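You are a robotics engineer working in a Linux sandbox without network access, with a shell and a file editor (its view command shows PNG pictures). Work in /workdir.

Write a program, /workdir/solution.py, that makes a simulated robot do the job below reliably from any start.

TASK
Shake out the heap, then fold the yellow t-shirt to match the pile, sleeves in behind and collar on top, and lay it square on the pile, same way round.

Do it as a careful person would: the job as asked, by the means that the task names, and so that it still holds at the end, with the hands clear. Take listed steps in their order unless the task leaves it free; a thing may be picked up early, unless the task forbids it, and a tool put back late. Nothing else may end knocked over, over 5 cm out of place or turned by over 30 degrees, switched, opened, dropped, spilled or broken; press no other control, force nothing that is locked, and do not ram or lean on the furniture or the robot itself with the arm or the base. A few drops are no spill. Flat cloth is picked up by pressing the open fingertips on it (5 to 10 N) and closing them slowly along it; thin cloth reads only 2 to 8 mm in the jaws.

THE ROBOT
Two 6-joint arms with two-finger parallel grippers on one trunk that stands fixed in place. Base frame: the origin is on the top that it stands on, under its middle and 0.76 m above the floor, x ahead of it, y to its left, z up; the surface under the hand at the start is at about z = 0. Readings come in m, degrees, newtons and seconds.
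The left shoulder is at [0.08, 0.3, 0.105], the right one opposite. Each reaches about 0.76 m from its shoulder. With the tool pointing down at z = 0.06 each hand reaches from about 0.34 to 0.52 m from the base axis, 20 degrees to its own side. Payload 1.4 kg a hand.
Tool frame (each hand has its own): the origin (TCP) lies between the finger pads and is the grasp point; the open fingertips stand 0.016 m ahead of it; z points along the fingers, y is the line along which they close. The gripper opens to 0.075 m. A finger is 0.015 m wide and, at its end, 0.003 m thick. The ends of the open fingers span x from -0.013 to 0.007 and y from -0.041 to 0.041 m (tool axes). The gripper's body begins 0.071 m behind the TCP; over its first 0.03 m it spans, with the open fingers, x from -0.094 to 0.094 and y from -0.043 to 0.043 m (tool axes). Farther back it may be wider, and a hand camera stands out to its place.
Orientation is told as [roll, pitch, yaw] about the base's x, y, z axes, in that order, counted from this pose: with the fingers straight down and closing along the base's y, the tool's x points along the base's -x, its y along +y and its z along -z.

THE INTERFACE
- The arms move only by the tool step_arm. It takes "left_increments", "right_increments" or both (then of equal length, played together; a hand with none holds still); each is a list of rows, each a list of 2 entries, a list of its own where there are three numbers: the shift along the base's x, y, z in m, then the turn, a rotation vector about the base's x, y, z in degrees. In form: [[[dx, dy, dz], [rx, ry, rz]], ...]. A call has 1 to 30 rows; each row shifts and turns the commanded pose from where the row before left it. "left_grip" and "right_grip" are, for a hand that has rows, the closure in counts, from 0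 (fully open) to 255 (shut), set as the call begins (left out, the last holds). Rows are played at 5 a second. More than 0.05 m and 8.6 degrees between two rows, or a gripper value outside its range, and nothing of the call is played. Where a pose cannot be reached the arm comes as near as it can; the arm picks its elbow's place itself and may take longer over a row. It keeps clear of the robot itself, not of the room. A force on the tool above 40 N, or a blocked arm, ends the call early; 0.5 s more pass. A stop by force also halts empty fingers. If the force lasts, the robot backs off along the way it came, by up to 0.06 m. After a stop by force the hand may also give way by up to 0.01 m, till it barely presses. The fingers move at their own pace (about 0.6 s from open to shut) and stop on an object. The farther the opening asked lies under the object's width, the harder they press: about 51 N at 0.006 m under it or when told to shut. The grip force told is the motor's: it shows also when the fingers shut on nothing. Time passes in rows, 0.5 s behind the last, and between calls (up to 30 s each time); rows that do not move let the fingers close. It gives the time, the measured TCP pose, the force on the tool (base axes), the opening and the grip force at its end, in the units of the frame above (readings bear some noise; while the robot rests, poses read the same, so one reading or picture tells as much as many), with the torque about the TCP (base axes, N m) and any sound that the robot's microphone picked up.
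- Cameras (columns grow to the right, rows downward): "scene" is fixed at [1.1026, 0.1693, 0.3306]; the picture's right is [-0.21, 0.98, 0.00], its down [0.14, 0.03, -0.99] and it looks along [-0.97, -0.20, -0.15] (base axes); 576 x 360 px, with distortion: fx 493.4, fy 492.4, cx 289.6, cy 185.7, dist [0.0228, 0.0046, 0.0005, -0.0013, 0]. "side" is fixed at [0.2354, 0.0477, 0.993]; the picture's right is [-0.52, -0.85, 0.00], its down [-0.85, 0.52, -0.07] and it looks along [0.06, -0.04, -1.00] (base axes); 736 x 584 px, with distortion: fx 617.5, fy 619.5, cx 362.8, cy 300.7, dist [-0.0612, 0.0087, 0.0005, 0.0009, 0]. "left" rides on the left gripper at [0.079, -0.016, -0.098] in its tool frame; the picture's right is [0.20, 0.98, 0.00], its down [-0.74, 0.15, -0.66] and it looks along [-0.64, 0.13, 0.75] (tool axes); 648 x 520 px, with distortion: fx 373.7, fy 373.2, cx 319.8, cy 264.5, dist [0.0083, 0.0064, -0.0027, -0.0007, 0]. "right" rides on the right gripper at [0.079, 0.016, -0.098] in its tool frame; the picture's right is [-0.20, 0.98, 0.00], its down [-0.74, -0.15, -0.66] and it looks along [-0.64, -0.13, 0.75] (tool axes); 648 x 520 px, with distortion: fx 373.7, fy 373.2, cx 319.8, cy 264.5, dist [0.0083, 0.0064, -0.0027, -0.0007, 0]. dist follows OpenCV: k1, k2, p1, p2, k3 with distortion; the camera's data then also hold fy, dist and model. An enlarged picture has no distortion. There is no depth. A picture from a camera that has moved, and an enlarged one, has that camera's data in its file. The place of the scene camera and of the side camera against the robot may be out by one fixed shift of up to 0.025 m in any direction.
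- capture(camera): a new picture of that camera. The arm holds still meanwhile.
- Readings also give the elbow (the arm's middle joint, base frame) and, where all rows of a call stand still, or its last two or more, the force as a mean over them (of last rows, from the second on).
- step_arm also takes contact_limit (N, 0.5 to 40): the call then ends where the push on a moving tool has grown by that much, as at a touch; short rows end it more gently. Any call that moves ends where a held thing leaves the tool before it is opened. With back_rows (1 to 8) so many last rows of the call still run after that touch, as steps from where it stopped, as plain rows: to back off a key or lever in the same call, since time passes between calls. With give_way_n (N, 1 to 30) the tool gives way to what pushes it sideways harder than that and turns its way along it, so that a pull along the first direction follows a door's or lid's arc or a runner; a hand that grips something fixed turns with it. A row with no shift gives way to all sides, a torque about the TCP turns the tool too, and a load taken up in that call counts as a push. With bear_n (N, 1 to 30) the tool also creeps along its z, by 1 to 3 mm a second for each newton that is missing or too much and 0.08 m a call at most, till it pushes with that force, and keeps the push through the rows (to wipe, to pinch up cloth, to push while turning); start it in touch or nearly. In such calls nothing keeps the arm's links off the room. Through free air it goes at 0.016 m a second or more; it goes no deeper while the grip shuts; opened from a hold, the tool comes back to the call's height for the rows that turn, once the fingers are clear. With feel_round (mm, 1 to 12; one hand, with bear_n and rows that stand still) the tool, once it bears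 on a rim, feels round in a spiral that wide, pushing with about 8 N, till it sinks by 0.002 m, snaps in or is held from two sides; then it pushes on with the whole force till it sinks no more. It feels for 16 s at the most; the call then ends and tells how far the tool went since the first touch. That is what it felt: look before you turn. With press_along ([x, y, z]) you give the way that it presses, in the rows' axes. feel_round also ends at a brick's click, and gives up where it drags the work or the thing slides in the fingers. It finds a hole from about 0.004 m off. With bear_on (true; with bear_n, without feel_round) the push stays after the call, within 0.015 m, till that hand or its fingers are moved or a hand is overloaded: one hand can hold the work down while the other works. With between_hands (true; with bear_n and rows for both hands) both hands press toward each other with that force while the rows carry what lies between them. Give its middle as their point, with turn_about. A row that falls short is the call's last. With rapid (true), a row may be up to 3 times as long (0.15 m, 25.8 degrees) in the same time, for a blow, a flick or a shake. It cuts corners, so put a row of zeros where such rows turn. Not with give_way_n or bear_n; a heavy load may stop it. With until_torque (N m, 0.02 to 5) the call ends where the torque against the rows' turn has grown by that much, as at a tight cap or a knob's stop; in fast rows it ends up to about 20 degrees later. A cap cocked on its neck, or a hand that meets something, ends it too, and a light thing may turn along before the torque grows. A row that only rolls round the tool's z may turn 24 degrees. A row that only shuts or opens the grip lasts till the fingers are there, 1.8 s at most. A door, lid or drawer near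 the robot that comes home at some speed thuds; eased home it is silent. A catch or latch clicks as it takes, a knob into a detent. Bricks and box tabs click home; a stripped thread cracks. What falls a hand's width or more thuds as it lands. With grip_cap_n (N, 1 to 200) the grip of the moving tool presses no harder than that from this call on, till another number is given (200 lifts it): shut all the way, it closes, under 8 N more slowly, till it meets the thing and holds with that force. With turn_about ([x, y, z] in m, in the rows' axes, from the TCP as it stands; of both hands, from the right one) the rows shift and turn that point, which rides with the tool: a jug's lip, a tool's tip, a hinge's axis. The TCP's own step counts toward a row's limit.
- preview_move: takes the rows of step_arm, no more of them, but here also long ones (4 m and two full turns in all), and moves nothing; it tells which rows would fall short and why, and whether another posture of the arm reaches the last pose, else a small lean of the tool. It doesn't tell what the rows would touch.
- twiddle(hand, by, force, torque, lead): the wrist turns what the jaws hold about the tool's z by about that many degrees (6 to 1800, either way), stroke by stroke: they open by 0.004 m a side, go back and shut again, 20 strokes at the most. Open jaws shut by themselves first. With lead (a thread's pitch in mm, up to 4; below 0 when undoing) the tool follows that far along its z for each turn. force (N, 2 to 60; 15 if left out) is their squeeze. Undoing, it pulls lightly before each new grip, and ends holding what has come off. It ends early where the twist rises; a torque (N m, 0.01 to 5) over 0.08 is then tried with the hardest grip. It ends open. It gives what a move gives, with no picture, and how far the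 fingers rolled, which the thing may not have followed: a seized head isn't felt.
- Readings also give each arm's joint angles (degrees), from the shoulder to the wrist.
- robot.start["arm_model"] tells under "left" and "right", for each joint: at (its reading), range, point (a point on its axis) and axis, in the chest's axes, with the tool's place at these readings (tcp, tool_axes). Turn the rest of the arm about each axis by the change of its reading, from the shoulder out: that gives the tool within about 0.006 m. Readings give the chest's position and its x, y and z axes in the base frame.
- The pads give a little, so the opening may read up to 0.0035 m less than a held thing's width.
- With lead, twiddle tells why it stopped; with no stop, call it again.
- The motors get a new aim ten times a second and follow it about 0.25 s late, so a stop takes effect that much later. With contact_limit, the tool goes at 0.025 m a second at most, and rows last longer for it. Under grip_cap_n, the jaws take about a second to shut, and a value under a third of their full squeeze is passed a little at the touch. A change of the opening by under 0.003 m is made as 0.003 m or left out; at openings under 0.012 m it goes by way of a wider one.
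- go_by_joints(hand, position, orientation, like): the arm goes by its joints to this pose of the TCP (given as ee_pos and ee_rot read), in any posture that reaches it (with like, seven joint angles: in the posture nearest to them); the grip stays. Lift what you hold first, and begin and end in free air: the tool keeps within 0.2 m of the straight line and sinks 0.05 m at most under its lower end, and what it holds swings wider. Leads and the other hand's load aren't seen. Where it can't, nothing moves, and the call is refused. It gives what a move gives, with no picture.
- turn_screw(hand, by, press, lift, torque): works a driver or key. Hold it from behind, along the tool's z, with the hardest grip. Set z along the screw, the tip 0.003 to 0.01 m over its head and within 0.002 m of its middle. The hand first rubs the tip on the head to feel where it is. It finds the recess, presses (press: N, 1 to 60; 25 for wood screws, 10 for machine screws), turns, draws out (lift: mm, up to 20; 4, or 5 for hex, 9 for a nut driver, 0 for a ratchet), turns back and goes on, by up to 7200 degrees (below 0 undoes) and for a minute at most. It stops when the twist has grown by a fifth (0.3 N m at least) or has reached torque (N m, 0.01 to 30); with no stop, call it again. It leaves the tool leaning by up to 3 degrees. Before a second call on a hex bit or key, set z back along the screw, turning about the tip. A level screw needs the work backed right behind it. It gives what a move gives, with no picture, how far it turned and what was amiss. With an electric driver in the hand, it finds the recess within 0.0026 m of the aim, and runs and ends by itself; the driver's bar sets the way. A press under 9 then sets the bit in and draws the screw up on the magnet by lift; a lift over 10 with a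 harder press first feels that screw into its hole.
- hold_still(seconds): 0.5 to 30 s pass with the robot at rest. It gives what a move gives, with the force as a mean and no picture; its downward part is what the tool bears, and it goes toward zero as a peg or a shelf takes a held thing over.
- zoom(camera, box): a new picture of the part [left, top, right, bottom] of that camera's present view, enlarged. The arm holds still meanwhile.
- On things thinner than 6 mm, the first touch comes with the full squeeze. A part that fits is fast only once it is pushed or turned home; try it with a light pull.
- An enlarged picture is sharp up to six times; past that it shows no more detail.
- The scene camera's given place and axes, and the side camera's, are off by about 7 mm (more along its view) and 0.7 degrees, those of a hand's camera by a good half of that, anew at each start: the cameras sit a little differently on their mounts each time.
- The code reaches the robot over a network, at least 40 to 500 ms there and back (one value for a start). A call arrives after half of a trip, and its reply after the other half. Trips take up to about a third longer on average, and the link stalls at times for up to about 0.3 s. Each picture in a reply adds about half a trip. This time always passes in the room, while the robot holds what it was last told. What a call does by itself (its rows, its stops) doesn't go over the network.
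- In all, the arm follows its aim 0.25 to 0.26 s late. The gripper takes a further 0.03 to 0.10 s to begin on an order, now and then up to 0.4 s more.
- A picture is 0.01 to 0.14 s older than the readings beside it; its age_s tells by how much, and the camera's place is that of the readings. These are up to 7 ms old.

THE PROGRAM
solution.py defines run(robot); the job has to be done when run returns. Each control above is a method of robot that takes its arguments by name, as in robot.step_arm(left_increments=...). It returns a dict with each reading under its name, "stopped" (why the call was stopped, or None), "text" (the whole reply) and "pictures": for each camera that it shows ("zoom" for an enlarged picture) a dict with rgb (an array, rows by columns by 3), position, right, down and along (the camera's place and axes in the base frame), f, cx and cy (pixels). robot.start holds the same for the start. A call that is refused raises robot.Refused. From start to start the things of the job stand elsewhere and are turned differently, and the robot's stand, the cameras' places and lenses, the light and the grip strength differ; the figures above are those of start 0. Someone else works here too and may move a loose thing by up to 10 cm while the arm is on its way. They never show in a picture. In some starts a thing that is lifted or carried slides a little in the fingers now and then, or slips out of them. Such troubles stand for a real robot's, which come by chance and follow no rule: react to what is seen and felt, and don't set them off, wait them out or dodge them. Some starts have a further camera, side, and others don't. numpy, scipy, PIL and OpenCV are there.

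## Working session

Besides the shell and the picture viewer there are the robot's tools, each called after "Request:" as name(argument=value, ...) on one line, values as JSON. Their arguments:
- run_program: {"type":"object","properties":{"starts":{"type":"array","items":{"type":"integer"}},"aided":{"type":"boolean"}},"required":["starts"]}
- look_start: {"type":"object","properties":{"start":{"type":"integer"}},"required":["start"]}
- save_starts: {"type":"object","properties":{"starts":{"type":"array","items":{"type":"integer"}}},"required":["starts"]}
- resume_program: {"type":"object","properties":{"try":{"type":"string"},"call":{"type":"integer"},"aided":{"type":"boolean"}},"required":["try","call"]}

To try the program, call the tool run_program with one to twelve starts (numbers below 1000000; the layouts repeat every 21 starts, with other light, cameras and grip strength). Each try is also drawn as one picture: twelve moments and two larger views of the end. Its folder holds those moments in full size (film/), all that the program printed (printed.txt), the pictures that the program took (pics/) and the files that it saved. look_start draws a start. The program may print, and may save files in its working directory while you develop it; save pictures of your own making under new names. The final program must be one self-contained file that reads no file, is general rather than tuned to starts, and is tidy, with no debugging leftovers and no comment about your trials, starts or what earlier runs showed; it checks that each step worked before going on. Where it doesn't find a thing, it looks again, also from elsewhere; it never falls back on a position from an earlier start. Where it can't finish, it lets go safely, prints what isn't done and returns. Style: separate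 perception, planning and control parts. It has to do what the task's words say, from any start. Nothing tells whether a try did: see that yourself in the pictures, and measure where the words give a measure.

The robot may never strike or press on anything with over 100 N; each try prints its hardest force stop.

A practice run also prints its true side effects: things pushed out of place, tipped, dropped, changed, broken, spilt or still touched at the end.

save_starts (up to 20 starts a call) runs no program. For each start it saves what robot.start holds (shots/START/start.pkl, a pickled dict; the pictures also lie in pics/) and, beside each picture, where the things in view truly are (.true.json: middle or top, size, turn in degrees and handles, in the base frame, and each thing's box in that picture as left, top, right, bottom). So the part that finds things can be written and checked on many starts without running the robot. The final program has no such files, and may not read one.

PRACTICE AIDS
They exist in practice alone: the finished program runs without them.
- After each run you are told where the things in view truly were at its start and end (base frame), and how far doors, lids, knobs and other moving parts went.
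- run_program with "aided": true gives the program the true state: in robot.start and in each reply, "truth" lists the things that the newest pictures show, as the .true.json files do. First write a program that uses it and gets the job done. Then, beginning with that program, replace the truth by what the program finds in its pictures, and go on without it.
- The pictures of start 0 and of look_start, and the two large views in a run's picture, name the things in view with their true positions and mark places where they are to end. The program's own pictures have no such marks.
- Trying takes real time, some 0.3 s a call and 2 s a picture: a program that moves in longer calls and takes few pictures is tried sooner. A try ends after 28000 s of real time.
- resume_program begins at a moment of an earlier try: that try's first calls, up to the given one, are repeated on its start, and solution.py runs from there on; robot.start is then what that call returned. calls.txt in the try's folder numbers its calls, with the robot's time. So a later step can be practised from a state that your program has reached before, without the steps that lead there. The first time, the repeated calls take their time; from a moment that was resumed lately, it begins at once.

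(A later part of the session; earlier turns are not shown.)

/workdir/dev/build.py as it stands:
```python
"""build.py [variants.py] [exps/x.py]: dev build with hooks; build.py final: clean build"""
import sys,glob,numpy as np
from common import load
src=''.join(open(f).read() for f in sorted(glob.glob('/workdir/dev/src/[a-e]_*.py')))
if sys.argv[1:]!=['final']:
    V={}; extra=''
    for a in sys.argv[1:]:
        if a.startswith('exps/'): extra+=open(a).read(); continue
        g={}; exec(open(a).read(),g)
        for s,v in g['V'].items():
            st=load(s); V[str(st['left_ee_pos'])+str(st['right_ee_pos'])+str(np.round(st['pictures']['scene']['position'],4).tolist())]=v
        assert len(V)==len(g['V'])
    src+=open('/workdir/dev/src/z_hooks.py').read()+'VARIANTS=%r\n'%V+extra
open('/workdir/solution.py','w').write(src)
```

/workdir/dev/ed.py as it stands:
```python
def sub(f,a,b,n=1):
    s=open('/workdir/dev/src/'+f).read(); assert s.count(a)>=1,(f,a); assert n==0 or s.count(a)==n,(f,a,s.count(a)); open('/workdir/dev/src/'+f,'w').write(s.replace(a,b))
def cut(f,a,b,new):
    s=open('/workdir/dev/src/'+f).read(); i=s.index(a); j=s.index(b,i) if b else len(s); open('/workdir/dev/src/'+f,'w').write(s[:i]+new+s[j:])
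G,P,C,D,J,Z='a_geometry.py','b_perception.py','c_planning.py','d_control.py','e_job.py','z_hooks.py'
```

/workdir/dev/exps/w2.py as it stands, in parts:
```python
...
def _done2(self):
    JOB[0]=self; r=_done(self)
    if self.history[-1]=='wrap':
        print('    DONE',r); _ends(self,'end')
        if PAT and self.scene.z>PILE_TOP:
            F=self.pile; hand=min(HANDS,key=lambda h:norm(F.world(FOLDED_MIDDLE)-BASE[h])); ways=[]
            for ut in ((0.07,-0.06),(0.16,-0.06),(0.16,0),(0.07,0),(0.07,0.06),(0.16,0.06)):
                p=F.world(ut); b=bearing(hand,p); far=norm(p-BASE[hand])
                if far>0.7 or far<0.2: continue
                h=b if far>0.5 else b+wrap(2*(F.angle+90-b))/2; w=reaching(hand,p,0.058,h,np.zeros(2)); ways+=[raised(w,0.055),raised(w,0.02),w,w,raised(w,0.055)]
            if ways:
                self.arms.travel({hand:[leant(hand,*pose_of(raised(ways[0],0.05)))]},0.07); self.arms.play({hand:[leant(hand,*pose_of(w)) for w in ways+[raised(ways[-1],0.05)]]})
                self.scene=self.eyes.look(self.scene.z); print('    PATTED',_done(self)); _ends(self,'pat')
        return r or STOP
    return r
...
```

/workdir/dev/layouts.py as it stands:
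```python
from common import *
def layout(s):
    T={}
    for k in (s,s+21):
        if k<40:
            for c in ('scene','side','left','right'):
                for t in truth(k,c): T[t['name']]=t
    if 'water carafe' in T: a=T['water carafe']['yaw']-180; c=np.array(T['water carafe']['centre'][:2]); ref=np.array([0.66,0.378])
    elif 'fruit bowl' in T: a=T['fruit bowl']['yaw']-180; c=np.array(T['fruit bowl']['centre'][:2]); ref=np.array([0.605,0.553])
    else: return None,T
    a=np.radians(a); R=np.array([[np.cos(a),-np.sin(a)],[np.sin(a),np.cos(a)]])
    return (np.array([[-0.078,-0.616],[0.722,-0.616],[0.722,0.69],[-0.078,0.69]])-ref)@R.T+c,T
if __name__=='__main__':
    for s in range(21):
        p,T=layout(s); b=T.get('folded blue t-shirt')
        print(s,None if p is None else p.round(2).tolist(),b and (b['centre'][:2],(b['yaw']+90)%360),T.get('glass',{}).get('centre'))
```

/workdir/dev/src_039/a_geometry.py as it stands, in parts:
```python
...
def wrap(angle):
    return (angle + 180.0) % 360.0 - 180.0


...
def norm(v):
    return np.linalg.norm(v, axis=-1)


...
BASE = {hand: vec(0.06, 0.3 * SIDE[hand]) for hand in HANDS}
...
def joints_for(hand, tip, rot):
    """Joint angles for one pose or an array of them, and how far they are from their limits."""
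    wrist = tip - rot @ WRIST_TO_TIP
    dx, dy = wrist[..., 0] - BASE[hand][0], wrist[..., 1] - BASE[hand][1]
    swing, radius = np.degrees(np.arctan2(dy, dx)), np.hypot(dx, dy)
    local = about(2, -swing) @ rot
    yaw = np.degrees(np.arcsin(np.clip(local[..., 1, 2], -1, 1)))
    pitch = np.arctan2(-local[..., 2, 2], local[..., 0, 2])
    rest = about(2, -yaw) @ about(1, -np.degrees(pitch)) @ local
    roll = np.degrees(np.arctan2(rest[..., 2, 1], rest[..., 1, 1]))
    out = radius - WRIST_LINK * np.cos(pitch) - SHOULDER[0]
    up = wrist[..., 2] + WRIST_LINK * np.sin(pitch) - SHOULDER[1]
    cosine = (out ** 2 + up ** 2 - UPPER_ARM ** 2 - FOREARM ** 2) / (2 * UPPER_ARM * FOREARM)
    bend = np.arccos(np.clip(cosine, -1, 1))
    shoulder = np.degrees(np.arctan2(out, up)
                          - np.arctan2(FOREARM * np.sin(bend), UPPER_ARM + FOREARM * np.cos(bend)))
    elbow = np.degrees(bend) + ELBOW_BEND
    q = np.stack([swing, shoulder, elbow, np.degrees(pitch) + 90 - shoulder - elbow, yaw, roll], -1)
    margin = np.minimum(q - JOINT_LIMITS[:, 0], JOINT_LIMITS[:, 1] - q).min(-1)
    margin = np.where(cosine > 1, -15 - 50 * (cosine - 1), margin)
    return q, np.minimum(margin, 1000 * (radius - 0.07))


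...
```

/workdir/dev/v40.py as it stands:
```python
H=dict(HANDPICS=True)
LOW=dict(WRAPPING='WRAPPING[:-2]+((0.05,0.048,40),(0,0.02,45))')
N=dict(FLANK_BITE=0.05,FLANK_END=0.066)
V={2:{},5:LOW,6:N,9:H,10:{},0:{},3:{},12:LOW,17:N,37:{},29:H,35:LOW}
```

```bash
cd /workdir/dev; cat > /tmp/e.py <<'EOF'
from ed import *
sub(G,'''    return q, np.minimum(margin, 1000 * (radius - 0.07))
''','''    outward = tip[..., :2] - BASE[hand]
    wrist_ahead = (dx * outward[..., 0] + dy * outward[..., 1]) / norm(outward)
    return q, np.minimum(margin, 1000 * (wrist_ahead - 0.07))
''')
EOF
PYTHONPATH=. python3 /tmp/e.py
python3 - <<'EOF'
s=open('/workdir/dev/exps/w2.py').read()
s=s.replace("if far>0.7 or far<0.2: continue","if far>0.7 or far<0.24: continue").replace("h=b if far>0.5 else b+wrap(2*(F.angle+90-b))/2;","h=b;")
open('/workdir/dev/exps/w2.py','w').write(s)
EOF
python3 build.py v40.py exps/w2.py; Q=1 python3 t23.py 5 w | sed -n '1p;30,60p' | cut -c1-150; time python3 t23.py "*range(21)" | cut -c1-190
```

```text
5 pile ([0.299,0.301],-160.0) goal ([0.36,0.0],140.0) wrap True [np.float64(1.4)] dmax 0.160 | 5: 1.0 (np.float64(0.55),np.float64(0.69)) | 26: 1.0 (n
28 ('l', [0.28, 0.15, 0.38], [-65, -21, 77, 75, 53, -40]) ('r', [0.42, 0.15, 0.38], [42, 24, 51, 41, 43, -114])
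29 ('l', [0.27, 0.15, 0.38], [-64, -22, 78, 75, 52, -42]) ('r', [0.41, 0.16, 0.38], [42, 25, 52, 38, 45, -114])
30 ('l', [0.27, 0.15, 0.38], [-63, -24, 79, 74, 51, -43]) ('r', [0.41, 0.17, 0.38], [43, 26, 52, 35, 47, -114])
31 ('l', [0.27, 0.16, 0.38], [-63, -25, 81, 73, 50, -44]) ('r', [0.41, 0.18, 0.38], [43, 26, 54, 31, 50, -114])
32 ('l', [0.27, 0.16, 0.38], [-63, -27, 82, 72, 50, -46]) ('r', [0.4, 0.19, 0.38], [44, 27, 55, 28, 51, -114])
33 ('l', [0.27, 0.16, 0.38], [-63, -28, 83, 72, 50, -49]) ('r', [0.4, 0.2, 0.38], [44, 28, 55, 24, 52, -114])
34 ('l', [0.26, 0.17, 0.38], [-62, -28, 82, 74, 49, -54]) ('r', [0.4, 0.21, 0.38], [45, 29, 55, 21, 53, -114])
35 ('l', [0.26, 0.17, 0.38], [-60, -27, 79, 78, 47, -60]) ('r', [0.39, 0.22, 0.38], [45, 30, 56, 17, 54, -113])
36 ('l', [0.26, 0.18, 0.36], [-61, -32, 87, 77, 50, -64]) ('r', [0.39, 0.23, 0.36], [47, 32, 57, 16, 54, -114])
37 ('l', [0.25, 0.2, 0.33], [-63, -34, 92, 82, 54, -73]) ('r', [0.38, 0.25, 0.33], [48, 34, 58, 14, 54, -113])
38 ('l', [0.25, 0.21, 0.31], [-60, -36, 96, 85, 52, -82]) ('r', [0.38, 0.26, 0.31], [49, 37, 57, 14, 53, -113])
39 ('l', [0.24, 0.22, 0.31], [-55, -37, 96, 83, 46, -74]) ('r', [0.38, 0.27, 0.31], [50, 37, 57, 14, 53, -113])
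40 ('l', [0.24, 0.22, 0.3], [-45, -39, 97, 79, 36, -64]) ('r', [0.37, 0.27, 0.3], [51, 38, 56, 14, 52, -114])
41 ('l', [0.24, 0.23, 0.3], [-36, -40, 97, 77, 26, -54]) ('r', [0.37, 0.28, 0.3], [51, 39, 56, 14, 52, -114])
42 ('l', [0.24, 0.23, 0.29], [-30, -39, 97, 78, 20, -48]) ('r', [0.37, 0.28, 0.29], [52, 40, 55, 15, 51, -114])
43 ('l', [0.24, 0.24, 0.28], [-27, -40, 97, 78, 16, -43]) ('r', [0.37, 0.29, 0.28], [52, 41, 54, 16, 51, -114])
44 ('l', [0.24, 0.24, 0.28], [-26, -41, 99, 77, 16, -39]) ('r', [0.37, 0.29, 0.28], [53, 42, 53, 16, 50, -114])
45 ('l', [0.23, 0.25, 0.27], [-25, -41, 100, 77, 15, -35]) ('r', [0.36, 0.3, 0.27], [53, 43, 52, 16, 50, -114])
46 ('l', [0.23, 0.25, 0.27], [-25, -41, 100, 78, 17, -33]) ('r', [0.36, 0.3, 0.27], [54, 43, 52, 16, 49, -113])
47 ('l', [0.23, 0.26, 0.26], [-27, -40, 101, 79, 19, -32]) ('r', [0.36, 0.31, 0.26], [54, 44, 52, 15, 48, -113])
48 ('l', [0.23, 0.26, 0.26], [-28, -40, 102, 80, 21, -30]) ('r', [0.36, 0.31, 0.26], [55, 45, 51, 16, 48, -114])
49 ('l', [0.23, 0.27, 0.25], [-30, -40, 103, 81, 23, -28]) ('r', [0.36, 0.32, 0.25], [55, 46, 51, 16, 47, -114])
50 ('l', [0.22, 0.27, 0.25], [-32, -40, 104, 82, 26, -28]) ('r', [0.35, 0.32, 0.25], [56, 46, 51, 15, 46, -114])
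51 ('l', [0.21, 0.3, 0.24], [-23, -41, 105, 83, 23, -21]) ('r', [0.35, 0.34, 0.24], [58, 49, 52, 6, 45, -112])
52 ('l', [0.21, 0.32, 0.23], [-14, -41, 107, 84, 21, -15]) ('r', [0.34, 0.37, 0.23], [60, 54, 50, -3, 43, -111])
53 ('l', [0.2, 0.34, 0.22], [-5, -41, 108, 84, 20, -8]) ('r', [0.33, 0.39, 0.22], [62, 59, 46, -9, 42, -109])
54 ('l', [0.19, 0.37, 0.21], [3, -39, 110, 84, 20, -2]) ('r', [0.32, 0.41, 0.21], [63, 68, 38, -15, 40, -107])
55 ('l', [0.19, 0.37, 0.18], [0, -39, 117, 81, 23, -9]) ('r', [0.32, 0.41, 0.18], [63, 70, 38, -17, 43, -106])
56 ('l', [0.2, 0.35, 0.16], [-12, -36, 121, 82, 30, -25]) ('r', [0.33, 0.4, 0.16], [61, 66, 46, -13, 47, -108])
57 ('l', [0.2, 0.33, 0.14], [-21, -31, 124, 82, 33, -40]) ('r', [0.33, 0.38, 0.14], [59, 64, 49, -7, 51, -110])
58 ('l', [0.21, 0.31, 0.12], [-30, -26, 125, 82, 37, -54]) ('r', [0.34, 0.35, 0.12], [56, 62, 53, -3, 55, -110])
0 pile ([0.313,-0.337],46.0) goal ([0.346,-0.025],143.0) halve True [np.float64(0.1)] wrap True [np.float64(0.5)] dmax 0.160 | 0: 0.98 (np.float64(0.73),np.float64(1.0)) | 21: 0.73 (np.float
1 pile ([0.344,-0.373],52.0) goal ([0.332,-0.07],146.0) halve True [np.float64(0.2)] wrap True [np.float64(1.2)] dmax 0.146 | 1: 0.52 (np.float64(0.41),np.float64(0.38)) | 22: 0.83 (np.float
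2 pile ([0.339,0.272],170.0) goal ([0.356,-0.035],143.0) halve True [np.float64(0.7)] wrap True [np.float64(0.3)] dmax 0.160 | 2: 1.0 (np.float64(0.32),np.float64(0.41)) | 23: 1.0 (np.float6
3 pile ([0.418,-0.363],31.0) goal ([0.346,-0.035],143.0) halve True [np.float64(0.1)] wrap True [np.float64(0.7)] dmax 0.083 | 3: 0.92 (np.float64(0.74),np.float64(1.0)) | 24: 0.59 (np.float
4 pile ([0.324,0.264],-157.0) goal ([0.36,-0.01],140.0) halve True [np.float64(0.6)] wrap True [np.float64(0.4)] dmax 0.160 | 4: 1.0 (np.float64(0.5),np.float64(0.64)) | 25: 1.0 (np.float64(
5 pile ([0.299,0.301],-160.0) goal ([0.36,0.0],140.0) halve True [np.float64(0.3)] wrap True [np.float64(1.4)] dmax 0.160 | 5: 1.0 (np.float64(0.55),np.float64(0.69)) | 26: 1.0 (np.float64(0
6 pile ([0.307,0.287],-178.0) goal ([0.36,-0.01],140.0) halve True [np.float64(0.4)] wrap True [np.float64(1.0)] dmax 0.160 | 6: 0.93 (np.float64(0.8),np.float64(1.0)) | 27: 1.0 (np.float64(
7 pile ([0.342,-0.329],38.0) goal ([0.346,-0.035],143.0) halve True [np.float64(0.1)] wrap True [np.float64(0.3)] dmax 0.160 | 7: 0.68 (np.float64(0.74),np.float64(1.0)) | 28: 0.83 (np.float
8 pile ([0.713,-0.03],79.0) goal ([0.36,0.0],140.0) halve True [np.float64(0.1)] wrap True [np.float64(0.6)] dmax 0.121 | 8: 1.0 (np.float64(0.62),np.float64(0.97)) | 29: 1.0 (np.float64(0.6
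9 pile ([0.35,0.301],-162.0) goal ([0.36,0.0],140.0) halve True [np.float64(0.4)] wrap True [np.float64(0.6)] dmax 0.152 | 9: 0.06 (np.float64(0.0),np.float64(0.0)) | 30: 1.0 (np.float64(0.7
10 pile ([0.356,0.271],-170.0) goal ([0.36,-0.02],140.0) halve True [np.float64(0.5)] wrap True [np.float64(0.5)] dmax 0.160 | 10: 1.0 (np.float64(0.7),np.float64(1.0)) | 31: 1.0 (np.float64
11 pile ([0.325,-0.281],59.0) goal ([0.33,0.01],140.0) halve True [np.float64(0.1)] wrap True [np.float64(0.3)] dmax 0.160 | 11: 1.0 (np.float64(0.8),np.float64(1.0)) | 32: 1.0 (np.float64(0
12 pile ([0.325,-0.364],76.0) goal ([0.326,-0.055],143.0) halve True [np.float64(0.1)] wrap True [np.float64(5.7),np.float64(1.0)] dmax 0.160 | 12: 0.58 (np.float64(0.76),np.float64(1.0)) | 
13 pile ([0.309,-0.342],41.0) goal ([0.326,-0.045],143.0) halve True [np.float64(0.1)] wrap True [np.float64(0.4)] dmax 0.160 | 13: 0.71 (np.float64(0.74),np.float64(1.0)) | 34: 1.0 (np.floa
14 pile ([0.75,0.02],79.0) goal ([0.36,0.0],140.0) halve True [np.float64(0.1)] wrap True [np.float64(0.9)] dmax 0.104 | 14: 0.78 (np.float64(0.45),np.float64(0.49)) | 35: 0.84 (np.float64(0
15 pile ([0.319,0.272],165.0) goal ([0.364,-0.015],137.0) halve True [np.float64(1.0)] wrap True [np.float64(1.1)] dmax 0.160 | 15: 1.0 (np.float64(0.64),np.float64(1.0)) | 36: 1.0 (np.float
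16 pile ([0.427,-0.306],65.0) goal ([0.36,0.0],140.0) halve True [np.float64(0.1)] wrap True [np.float64(1.3)] dmax 0.160 | 16: 0.7 (np.float64(0.57),np.float64(0.69)) | 37: 0.89 (np.float64
17 pile ([0.359,-0.322],59.0) goal ([0.36,-0.01],140.0) halve True [np.float64(0.1)] wrap True [np.float64(0.6)] dmax 0.160 | 17: 1.0 (np.float64(0.68),np.float64(1.0)) | 38: 1.0 (np.float64
18 pile ([0.426,-0.307],36.0) goal ([0.36,0.0],140.0) halve True [np.float64(0.1)] wrap True [np.float64(0.4)] dmax 0.128 | 18: 0.84 (np.float64(0.61),np.float64(0.72)) | 39: 1.0 (np.float64
19 pile ([0.338,0.268],175.0) goal ([0.356,-0.035],143.0) halve True [np.float64(0.6)] wrap True [np.float64(0.3)] dmax 0.160 | 19: 1.0 (np.float64(0.55),np.float64(0.92))
20 pile ([0.325,-0.264],44.0) goal ([0.32,0.02],140.0) halve True [np.float64(0.1)] wrap True [np.float64(0.3)] dmax 0.160 | 20: 1.0 (np.float64(0.7),np.float64(1.0))
real	1m4.887s
user	1m48.035s
sys	0m2.597s
```

```bash
cd /workdir/dev; nproc; (for s in 5 6 0 12; do timeout 400 python3 fake4.py $s > /tmp/f$s.txt 2>&1 & done; wait); for s in 5 6 0 12; do tail -3 /tmp/f$s.txt | cut -c1-600; done; grep -c Traceback log.txt; rm -f log.txt
```

```text
2
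5 t=135 draw shake ([0.17, -0.04], 6) hem ([0.6, 0.0], -180) halve([0.456, -0.085], 139) (carry([-0.003, -0.003], 0)) (carry([-0.003, -0.003], 0)) carry([-0.003, -0.003], 0) []
6 t=132 draw shake ([0.17, -0.03], 6) hem ([0.6, 0.0], -180) halve([0.456, -0.095], 140) (carry([-0.002, 0.005], 0)) (carry([-0.002, 0.005], 0)) carry([-0.002, 0.005], 0) []
0 t=145 draw shake ([0.15, 0.08], -30) hem ([0.56, -0.09], 165) halve([0.448, -0.102], 143) (carry([-0.009, 0.004], 0)) (carry([-0.009, 0.004], 0)) (carry([-0.002, 0.001], 0)) (carry([-0.002, 0.001], 0)) carry([-0.002, 0.001], 0) []
12 t=135 draw shake ([0.11, 0.07], -27) hem ([0.54, -0.15], 159) halve([0.427, -0.142], 140) (carry([-0.005, 0.005], 0)) (carry([-0.005, 0.005], 0)) carry([-0.005, 0.005], 0) []
       (0, 1, 'r row 27 [0.23 0.22 0.47] margin 32 jump 27 crowd 0')
0
```

```bash
cd /workdir/dev; python3 build.py v40.py exps/w2.py; cat v40.py | head -20; cp -r src src_040
```

```text
H=dict(HANDPICS=True)
LOW=dict(WRAPPING='WRAPPING[:-2]+((0.05,0.048,40),(0,0.02,45))')
N=dict(FLANK_BITE=0.05,FLANK_END=0.066)
V={2:{},5:LOW,6:N,9:H,10:{},0:{},3:{},12:LOW,17:N,37:{},29:H,35:LOW}
```

Request:
run_program(starts=[2,5,6,9,10,0,3,12,17,37,29,35], aided=true)

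```text
start 2: the program ran to its end; ended at 173 s after 87 calls; force stops 0; side effects: none; picture: runs/040_start2/film.png
truly, at the start (base frame, m): yellow t-shirt middle [0.205, 0.066, 0.033], its own corners (two of the hem, then the upper outer ends) [[0.131, 0.049, 0.002], [0.182, 0.064, 0.001], [0.257, -0.027, 0.001], [0.139, 0.129, 0.001]], the middle of its top edge [0.284, 0.045, 0.003], 19% lying open; folded blue t-shirt middle [0.339, 0.272, 0.031], turned -100.0 degrees; folded green t-shirt middle [0.336, 0.259, 0.01], turned -102.0 degrees; glass middle [0.635, 0.228, 0.045], turned -174.0 degrees; water carafe middle [0.66, 0.378, 0.105], turned 180.0 degrees; orange middle [0.57, 0.563, 0.038], turned -177.0 degrees; fruit bowl middle [0.605, 0.553, 0.036], turned -180.0 degrees; apple middle [0.642, 0.554, 0.037], turned -179.0 degrees
truly, at the end (base frame, m): yellow t-shirt middle [0.33, 0.274, 0.056], its own corners (two of the hem, then the upper outer ends) [[0.421, 0.28, 0.044], [0.401, 0.258, 0.053], [0.36, 0.324, 0.06], [0.382, 0.244, 0.042]], the middle of its top edge [0.441, 0.241, 0.044], 27% lying open; folded blue t-shirt middle [0.339, 0.272, 0.031], turned -100.0 degrees; folded green t-shirt middle [0.336, 0.259, 0.01], turned -102.0 degrees; water carafe middle [0.66, 0.378, 0.105], turned 180.0 degrees; glass middle [0.635, 0.228, 0.045], turned -174.0 degrees

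start 5: the program ran to its end; ended at 176 s after 86 calls; force stops 0; side effects: none; picture: runs/040_start5/film.png
truly, at the start (base frame, m): yellow t-shirt middle [0.229, 0.043, 0.033], its own corners (two of the hem, then the upper outer ends) [[0.153, 0.037, 0.002], [0.206, 0.045, 0.001], [0.267, -0.055, 0.001], [0.172, 0.115, 0.001]], the middle of its top edge [0.304, 0.012, 0.003], 18% lying open; folded blue t-shirt middle [0.299, 0.301, 0.031], turned -70.0 degrees; folded green t-shirt middle [0.301, 0.296, 0.01], turned -73.0 degrees; water carafe middle [0.66, 0.378, 0.105], turned 180.0 degrees; glass middle [0.657, 0.221, 0.045], turned -178.0 degrees; orange middle [0.57, 0.563, 0.038], turned -177.0 degrees; fruit bowl middle [0.605, 0.553, 0.036], turned -180.0 degrees; apple middle [0.642, 0.554, 0.037], turned -179.0 degrees
truly, at the end (base frame, m): yellow t-shirt middle [0.293, 0.302, 0.054], its own corners (two of the hem, then the upper outer ends) [[0.373, 0.324, 0.043], [0.389, 0.285, 0.049], [0.304, 0.354, 0.056], [0.359, 0.268, 0.043]], the middle of its top edge [0.395, 0.342, 0.043], 26% lying open; folded blue t-shirt middle [0.299, 0.301, 0.031], turned -70.0 degrees; folded green t-shirt middle [0.301, 0.296, 0.01], turned -73.0 degrees; water carafe middle [0.66, 0.378, 0.105], turned 180.0 degrees; glass middle [0.657, 0.221, 0.045], turned -178.0 degrees

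start 6: the program ran to its end; ended at 225 s after 100 calls; force stops 0; side effects: none; picture: runs/040_start6/film.png
truly, at the start (base frame, m): yellow t-shirt middle [0.198, 0.059, 0.033], its own corners (two of the hem, then the upper outer ends) [[0.131, 0.022, 0.002], [0.176, 0.05, 0.001], [0.273, -0.016, 0.001], [0.117, 0.102, 0.001]], the middle of its top edge [0.279, 0.061, 0.003], 19% lying open; folded blue t-shirt middle [0.307, 0.287, 0.031], turned -88.0 degrees; folded green t-shirt middle [0.307, 0.279, 0.01], turned -90.0 degrees; glass middle [0.631, 0.273, 0.045], turned 171.0 degrees; water carafe middle [0.66, 0.378, 0.105], turned 180.0 degrees; orange middle [0.57, 0.563, 0.038], turned -177.0 degrees; fruit bowl middle [0.605, 0.553, 0.036], turned -180.0 degrees
truly, at the end (base frame, m): yellow t-shirt middle [0.287, 0.295, 0.056], its own corners (two of the hem, then the upper outer ends) [[0.382, 0.286, 0.044], [0.37, 0.29, 0.06], [0.328, 0.336, 0.053], [0.368, 0.248, 0.043]], the middle of its top edge [0.393, 0.279, 0.059], 24% lying open; folded blue t-shirt middle [0.307, 0.287, 0.031], turned -88.0 degrees; folded green t-shirt middle [0.307, 0.279, 0.01], turned -90.0 degrees; water carafe middle [0.66, 0.378, 0.105], turned 180.0 degrees; glass middle [0.631, 0.273, 0.045], turned 171.0 degrees

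start 9: the program ran to its end; ended at 199 s after 104 calls; force stops 0; side effects: none; picture: runs/040_start9/film.png
truly, at the start (base frame, m): yellow t-shirt middle [0.233, 0.053, 0.033], its own corners (two of the hem, then the upper outer ends) [[0.158, 0.07, 0.002], [0.211, 0.061, 0.001], [0.239, -0.053, 0.001], [0.201, 0.138, 0.001]], the middle of its top edge [0.294, 0.0, 0.003], 19% lying open; folded blue t-shirt middle [0.35, 0.301, 0.031], turned -72.0 degrees; folded green t-shirt middle [0.352, 0.296, 0.01], turned -74.0 degrees; glass middle [0.648, 0.258, 0.045], turned -163.0 degrees; water carafe middle [0.66, 0.378, 0.105], turned 180.0 degrees; orange middle [0.57, 0.563, 0.038], turned -177.0 degrees; fruit bowl middle [0.605, 0.553, 0.036], turned -180.0 degrees; apple middle [0.642, 0.554, 0.037], turned -179.0 degrees
truly, at the end (base frame, m): yellow t-shirt middle [0.34, 0.293, 0.056], its own corners (two of the hem, then the upper outer ends) [[0.442, 0.321, 0.046], [0.438, 0.299, 0.049], [0.346, 0.353, 0.056], [0.382, 0.25, 0.042]], the middle of its top edge [0.44, 0.327, 0.053], 24% lying open; folded blue t-shirt middle [0.35, 0.301, 0.031], turned -72.0 degrees; folded green t-shirt middle [0.352, 0.296, 0.01], turned -74.0 degrees; water carafe middle [0.66, 0.378, 0.105], turned 180.0 degrees; glass middle [0.648, 0.258, 0.045], turned -163.0 degrees

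start 10: the program ran to its end; ended at 191 s after 98 calls; force stops 0; side effects: none; picture: runs/040_start10/film.png
truly, at the start (base frame, m): yellow t-shirt middle [0.165, 0.072, 0.033], its own corners (two of the hem, then the upper outer ends) [[0.093, 0.046, 0.002], [0.142, 0.067, 0.001], [0.228, -0.013, 0.001], [0.091, 0.127, 0.001]], the middle of its top edge [0.246, 0.062, 0.003], 19% lying open; folded blue t-shirt middle [0.356, 0.271, 0.031], turned -80.0 degrees; folded green t-shirt middle [0.359, 0.269, 0.01], turned -83.0 degrees; water carafe middle [0.66, 0.378, 0.105], turned 180.0 degrees; glass middle [0.665, 0.228, 0.045], turned 174.0 degrees; orange middle [0.569, 0.566, 0.038], turned -178.0 degrees; fruit bowl middle [0.604, 0.556, 0.036], turned 179.0 degrees; apple middle [0.641, 0.557, 0.037], turned 180.0 degrees
truly, at the end (base frame, m): yellow t-shirt middle [0.315, 0.286, 0.054], its own corners (two of the hem, then the upper outer ends) [[0.43, 0.352, 0.047], [0.415, 0.321, 0.043], [0.384, 0.339, 0.049], [0.354, 0.236, 0.043]], the middle of its top edge [0.409, 0.282, 0.056], 25% lying open; folded blue t-shirt middle [0.359, 0.274, 0.031], turned -82.0 degrees; folded green t-shirt middle [0.361, 0.271, 0.01], turned -84.0 degrees; water carafe middle [0.66, 0.378, 0.105], turned 180.0 degrees; glass middle [0.665, 0.228, 0.045], turned 174.0 degrees

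start 0: the program ran to its end; ended at 172 s after 70 calls; force stops 0; side effects: none; picture: runs/040_start0/film.png
truly, at the start (base frame, m): yellow t-shirt middle [0.313, 0.003, 0.033], its own corners (two of the hem, then the upper outer ends) [[0.352, 0.069, 0.002], [0.328, 0.021, 0.001], [0.21, 0.028, 0.001], [0.405, 0.008, 0.001]], the middle of its top edge [0.245, -0.041, 0.003], 19% lying open; folded blue t-shirt middle [0.313, -0.337, 0.031], turned 136.0 degrees; folded green t-shirt middle [0.307, -0.33, 0.01], turned 133.0 degrees; orange middle [0.349, -0.659, 0.038], turned 48.0 degrees; glass middle [0.074, -0.478, 0.045], turned 34.0 degrees; water carafe middle [0.154, -0.593, 0.105], turned 45.0 degrees; fruit bowl middle [0.317, -0.677, 0.036], turned 45.0 degrees; apple middle [0.291, -0.704, 0.037], turned 46.0 degrees
truly, at the end (base frame, m): yellow t-shirt middle [0.343, -0.03, 0.008], its own corners (two of the hem, then the upper outer ends) [[0.505, 0.021, 0.002], [0.334, -0.189, 0.011], [0.264, -0.189, 0.001], [0.502, 0.07, 0.011]], the middle of its top edge [0.428, -0.112, 0.004], 49% lying open; folded blue t-shirt middle [0.313, -0.337, 0.031], turned 136.0 degrees; folded green t-shirt middle [0.307, -0.33, 0.01], turned 133.0 degrees; water carafe middle [0.154, -0.593, 0.105], turned 45.0 degrees

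start 3: the program ran to its end; ended at 177 s after 85 calls; force stops 0; side effects: none; picture: runs/040_start3/film.png
truly, at the start (base frame, m): yellow t-shirt middle [0.361, -0.055, 0.033], its own corners (two of the hem, then the upper outer ends) [[0.395, 0.014, 0.002], [0.374, -0.035, 0.001], [0.257, -0.037, 0.001], [0.452, -0.043, 0.001]], the middle of its top edge [0.296, -0.103, 0.003], 19% lying open; folded blue t-shirt middle [0.418, -0.363, 0.031], turned 121.0 degrees; folded green t-shirt middle [0.414, -0.354, 0.01], turned 119.0 degrees; glass middle [0.146, -0.525, 0.045], turned 47.0 degrees; water carafe middle [0.225, -0.663, 0.105], turned 45.0 degrees; orange middle [0.419, -0.73, 0.038], turned 48.0 degrees
truly, at the end (base frame, m): yellow t-shirt middle [0.34, -0.051, 0.007], its own corners (two of the hem, then the upper outer ends) [[0.17, 0.147, 0.015], [0.097, -0.116, 0.011], [0.377, -0.227, 0.001], [0.452, 0.087, 0.001]], the middle of its top edge [0.528, -0.1, 0.002], 83% lying open; folded blue t-shirt middle [0.418, -0.363, 0.031], turned 121.0 degrees; folded green t-shirt middle [0.414, -0.354, 0.01], turned 119.0 degrees; glass middle [0.146, -0.525, 0.045], turned 47.0 degrees

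start 12: the program ran to its end; ended at 164 s after 69 calls; force stops 0; side effects: none; picture: runs/040_start12/film.png
truly, at the start (base frame, m): yellow t-shirt middle [0.287, -0.062, 0.033], its own corners (two of the hem, then the upper outer ends) [[0.316, 0.009, 0.002], [0.298, -0.042, 0.001], [0.181, -0.051, 0.001], [0.377, -0.044, 0.001]], the middle of its top edge [0.225, -0.114, 0.003], 19% lying open; folded blue t-shirt middle [0.325, -0.364, 0.031], turned 166.0 degrees; folded green t-shirt middle [0.316, -0.357, 0.01], turned 163.0 degrees; glass middle [0.075, -0.583, 0.045], turned 27.0 degrees; water carafe middle [0.154, -0.663, 0.105], turned 45.0 degrees; orange middle [0.349, -0.73, 0.038], turned 48.0 degrees
truly, at the end (base frame, m): yellow t-shirt middle [0.207, -0.031, 0.009], its own corners (two of the hem, then the upper outer ends) [[0.463, 0.001, 0.002], [0.277, -0.227, 0.022], [0.08, -0.168, 0.001], [0.232, 0.088, 0.021]], the middle of its top edge [0.184, -0.017, 0.01], 61% lying open; folded blue t-shirt middle [0.325, -0.364, 0.031], turned 166.0 degrees; folded green t-shirt middle [0.316, -0.357, 0.01], turned 163.0 degrees

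start 17: the program ran to its end; ended at 185 s after 97 calls; force stops 0; side effects: none; picture: runs/040_start17/film.png
truly, at the start (base frame, m): yellow t-shirt middle [0.336, 0.003, 0.033], its own corners (two of the hem, then the upper outer ends) [[0.365, 0.073, 0.002], [0.347, 0.023, 0.001], [0.23, 0.013, 0.001], [0.426, 0.02, 0.001]], the middle of its top edge [0.274, -0.05, 0.003], 19% lying open; folded blue t-shirt middle [0.359, -0.322, 0.031], turned 149.0 degrees; folded green t-shirt middle [0.356, -0.322, 0.01], turned 146.0 degrees; glass middle [0.164, -0.49, 0.045], turned 48.0 degrees
truly, at the end (base frame, m): yellow t-shirt middle [0.375, -0.303, 0.053], its own corners (two of the hem, then the upper outer ends) [[0.336, -0.407, 0.043], [0.316, -0.368, 0.043], [0.405, -0.342, 0.055], [0.366, -0.323, 0.043]], the middle of its top edge [0.315, -0.393, 0.054], 27% lying open; folded blue t-shirt middle [0.352, -0.335, 0.031], turned 151.0 degrees; folded green t-shirt middle [0.355, -0.324, 0.01], turned 146.0 degrees; glass middle [0.164, -0.49, 0.045], turned 48.0 degrees

start 37: the program ran to its end; ended at 192 s after 98 calls; force stops 0; side effects: none; picture: runs/040_start37/film.png
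truly, at the start (base frame, m): yellow t-shirt middle [0.364, 0.028, 0.033], its own corners (two of the hem, then the upper outer ends) [[0.421, 0.079, 0.002], [0.383, 0.041, 0.001], [0.274, 0.083, 0.001], [0.453, 0.005, 0.001]], the middle of its top edge [0.285, 0.007, 0.003], 19% lying open; folded blue t-shirt middle [0.427, -0.306, 0.031], turned 155.0 degrees; folded green t-shirt middle [0.421, -0.303, 0.01], turned 152.0 degrees; glass middle [0.166, -0.472, 0.045], turned 82.0 degrees; water carafe middle [0.225, -0.593, 0.105], turned 45.0 degrees
truly, at the end (base frame, m): yellow t-shirt middle [0.349, -0.008, 0.01], its own corners (two of the hem, then the upper outer ends) [[0.189, 0.125, 0.021], [0.17, -0.103, 0.017], [0.419, -0.144, 0.002], [0.417, 0.121, 0.001]], the middle of its top edge [0.521, -0.057, 0.002], 69% lying open; folded blue t-shirt middle [0.427, -0.306, 0.031], turned 155.0 degrees; folded green t-shirt middle [0.421, -0.303, 0.01], turned 152.0 degrees; glass middle [0.166, -0.472, 0.045], turned 82.0 degrees; water carafe middle [0.225, -0.593, 0.105], turned 45.0 degrees

start 29: the program ran to its end; ended at 192 s after 100 calls; force stops 0; side effects: none; picture: runs/040_start29/film.png
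truly, at the start (base frame, m): yellow t-shirt middle [0.425, 0.108, 0.033], its own corners (two of the hem, then the upper outer ends) [[0.418, 0.184, 0.002], [0.426, 0.131, 0.001], [0.327, 0.068, 0.001], [0.497, 0.165, 0.001]], the middle of its top edge [0.395, 0.032, 0.003], 19% lying open; glass middle [0.66, -0.348, 0.045], turned 90.0 degrees; water carafe middle [0.778, -0.36, 0.105], turned 90.0 degrees; folded blue t-shirt middle [0.713, -0.03, 0.031], turned 169.0 degrees; folded green t-shirt middle [0.701, -0.027, 0.01], turned 166.0 degrees
truly, at the end (base frame, m): yellow t-shirt middle [0.723, 0.01, 0.054], its own corners (two of the hem, then the upper outer ends) [[0.667, -0.058, 0.043], [0.656, -0.058, 0.054], [0.733, -0.017, 0.053], [0.663, 0.014, 0.043]], the middle of its top edge [0.714, -0.106, 0.044], 25% lying open; glass middle [0.66, -0.348, 0.045], turned 90.0 degrees

start 35: the program ran to its end; ended at 211 s after 99 calls; force stops 0; side effects: none; picture: runs/040_start35/film.png
truly, at the start (base frame, m): yellow t-shirt middle [0.453, 0.13, 0.033], its own corners (two of the hem, then the upper outer ends) [[0.42, 0.199, 0.002], [0.446, 0.152, 0.001], [0.374, 0.059, 0.001], [0.5, 0.209, 0.001]], the middle of its top edge [0.45, 0.049, 0.003], 19% lying open; glass middle [0.645, -0.332, 0.045], turned 103.0 degrees; water carafe middle [0.778, -0.36, 0.105], turned 90.0 degrees
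truly, at the end (base frame, m): yellow t-shirt middle [0.762, 0.015, 0.06], its own corners (two of the hem, then the upper outer ends) [[0.708, -0.048, 0.043], [0.719, -0.06, 0.05], [0.749, -0.001, 0.062], [0.725, 0.013, 0.043]], the middle of its top edge [0.732, -0.093, 0.055], 24% lying open; glass middle [0.645, -0.332, 0.045], turned 103.0 degrees
```

```bash
cd /workdir/dev; ls ../runs/040_start2; for s in 2 5 6 9 10 0 3 12 17 37 29 35; do echo "== $s"; grep -E "MOVE|HOLD|worst_of|DONE|PATTED|STOPPED|Trace|Not done|find_package|untid|off_sq|corrected" ../runs/040_start$s/log.txt | awk '{ if ($1=="MOVE") printf "%s ", $2; else if ($1=="worst_of") printf "w%s ", $2; else if ($1=="HOLD") printf "HOLD "; else if ($1=="corrected") printf "%s ", $2; else if ($1=="find_package") printf "\n   %s ", $2; else printf "%s %s ", $1,$2 }'; echo; done; cat sn.py
```

```text
calls.txt
film
film.png
hlab_068.npz
hlab_073.npz
hold_068.png
hold_073.png
lab_004.npz
lab_015.npz
lab_029.npz
lab_043.npz
lab_056.npz
lab_077.npz
lab_084.npz
log.txt
map_004.png
map_015.png
map_029.png
map_043.png
map_056.png
map_077.png
map_084.png
pics
printed.txt
snap_069_hold.png
snap_074_hold.png
snap_078_end.png
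snap_079_end.png
snap_085_pat.png
snap_086_pat.png
solution.py
== 2
draw shake shake-hem halve wrap HOLD w0.5455 [[-0.001,0.0],[-0.004,-0.013],[-0.004,-0.011]] HOLD w0.0909 
   [([0.441,0.256],169.5),0.2195,0.1821,0.0099,0.0027,True] untidiness 0.6604 off_square 0.3153 DONE True w0.5455 
   [([0.441,0.256],169.6),0.2195,0.1823,0.0099,0.0027,True] untidiness 0.66 off_square 0.3132 PATTED True w0.5455 
== 5
draw shake shake-hem halve wrap HOLD w0.4545 [[-0.009,0.0],[-0.001,-0.009],[-0.001,-0.01]] HOLD w0.3636 
   [([0.392,0.342],-158.0),0.2109,0.1791,0.0061,0.004,True] untidiness 0.578 off_square 0.3985 DONE True w0.5455 
   [([0.393,0.343],-158.0),0.2116,0.1792,0.0058,0.0038,True] untidiness 0.5448 off_square 0.4211 PATTED True w0.6364 
== 6
draw shake shake-hem halve wrap HOLD w3.1818 [[0.015,-0.006],[-0.022,-0.006],[-0.022,-0.017]] HOLD w3.1818 [[0.024,-0.01],[-0.03,0.002],[-0.03,-0.023]] HOLD w3.0 [[0.028,-0.014],[-0.03,0.002],[-0.03,-0.027]] HOLD w3.1818 
   [([0.395,0.297],175.1),0.2233,0.1917,0.0065,0.0061,True] untidiness 0.7564 off_square 1.0182 DONE False w1.0909 
   [([0.397,0.299],175.1),0.2272,0.1949,0.0066,0.0073,True] untidiness 0.9104 off_square 1.0175 PATTED False w1.0909 
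== 9
draw shake shake-hem halve wrap HOLD w0.0 
   [([0.453,0.31],-163.3),0.2139,0.1912,0.0133,0.0069,True] untidiness 0.89 off_square 1.2975 DONE False w1.3636 
   [([0.458,0.287],-176.3),0.1917,0.2052,0.015,0.0092,True] untidiness 1.4924 PATTED False w2.0 
== 10
draw shake shake-hem halve wrap HOLD w3.1818 [[0.032,-0.001],[-0.03,-0.012],[-0.03,-0.008]] HOLD w2.2727 [[0.035,-0.02],[-0.03,0.018],[-0.03,0.03]] HOLD w3.1818 [[0.035,-0.02],[-0.03,0.02],[-0.03,0.033]] HOLD w3.1818 
   [([0.43,0.28],-179.7),0.2206,0.1721,0.0037,0.0074,True] untidiness 0.9242 off_square 1.7516 DONE False w1.6364 
   [([0.43,0.28],-179.4),0.2206,0.1719,0.0034,0.0072,True] untidiness 0.9042 off_square 1.7675 PATTED False w1.6364 
== 0
draw shake shake-hem shake-hem halve Not done: 
== 3
draw shake shake shake-hem shake-hem shake-hem Not done: 
== 12
draw shake draw shake shake Not done: 
== 17
draw shake shake-hem halve wrap HOLD w1.3636 [[0.006,0.004],[0.006,-0.022],[0.006,-0.022]] HOLD w3.1818 [[0.035,0.001],[-0.03,-0.026],[-0.03,-0.022]] HOLD w3.1818 [[0.035,-0.003],[-0.03,-0.027],[-0.03,-0.022]] HOLD w3.1818 
   [([0.316,-0.4],58.5),0.2166,0.1812,0.0044,0.002,True] untidiness 0.3056 off_square 1.1312 DONE False w0.9091 
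   [([0.316,-0.4],58.6),0.2163,0.183,0.0044,0.002,True] untidiness 0.3176 off_square 1.1589 PATTED False w0.9091 
== 37
draw shake shake-hem shake-hem shake shake-hem Not done: 
== 29
draw shake shake-hem halve wrap HOLD w2.7273 [[0.02,0.0],[-0.03,-0.01],[-0.03,0.001]] HOLD w2.9091 [[0.031,0.0],[-0.03,-0.033],[-0.03,-0.005]] HOLD w2.9091 [[0.032,0.0],[-0.03,-0.035],[-0.03,-0.001]] HOLD w2.9091 
   [([0.714,-0.113],82.3),0.2301,0.17,0.0094,0.0052,True] untidiness 0.656 off_square 1.8909 DONE False w1.8182 
   [([0.71,-0.111],80.7),0.2311,0.1716,0.0075,0.0043,True] untidiness 0.5766 off_square 1.8567 PATTED False w1.7273 
== 35
draw shake shake-hem halve wrap HOLD w3.1818 [[0.009,0.0],[-0.025,0.0],[-0.025,0.0]] HOLD w3.1818 [[0.007,0.0],[-0.03,0.0],[-0.03,0.0]] HOLD w3.1818 [[0.018,0.0],[-0.03,0.0],[-0.03,0.0]] HOLD w2.9091 
   [([0.74,-0.095],78.7),0.2232,0.1557,0.0078,0.0027,True] untidiness 1.2136 DONE False w1.0 
   [([0.74,-0.096],79.2),0.2226,0.1571,0.007,0.0027,True] untidiness 1.156 PATTED False w1.0 
"""sn.py RUN starts regex W [cols]: the snaps whose name matches (a trailing index list picks from them)"""
import sys,glob,re
from common import *
run=sys.argv[1]; starts=sys.argv[2].split(',') if sys.argv[2]!='all' else sorted([d.split('start')[1] for d in glob.glob(f'../runs/{run}_start*')],key=int)
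W=int(sys.argv[4]); ims=[]; pick=eval(sys.argv[5]) if len(sys.argv)>5 else None
for s in starts:
    fs=[f for f in sorted(glob.glob(f'../runs/{run}_start{s}/snap_*.png')) if re.search(sys.argv[3],f.split('/')[-1])]
    if pick is not None: fs=[fs[i] for i in pick if -len(fs)<=i<len(fs)]
    for f in fs:
        im=cv2.resize(rd(f),(W,W),interpolation=cv2.INTER_AREA); m=im.astype(np.float32); im=np.clip(m*225/np.percentile(m,99),0,255).astype(np.uint8).copy()
        cv2.putText(im,s+':'+f.split('/')[-1][5:-4],(2,14),0,0.5,(255,0,0),1); ims.append(im)
out=sheet(ims,1600//W); save('m.png',out); print(out.shape)
```

```bash
cd /workdir/dev; python3 sn.py 040 2,5,6,9,10,17,29,35 "end" 260
```

```text
(780, 1560, 3)
```

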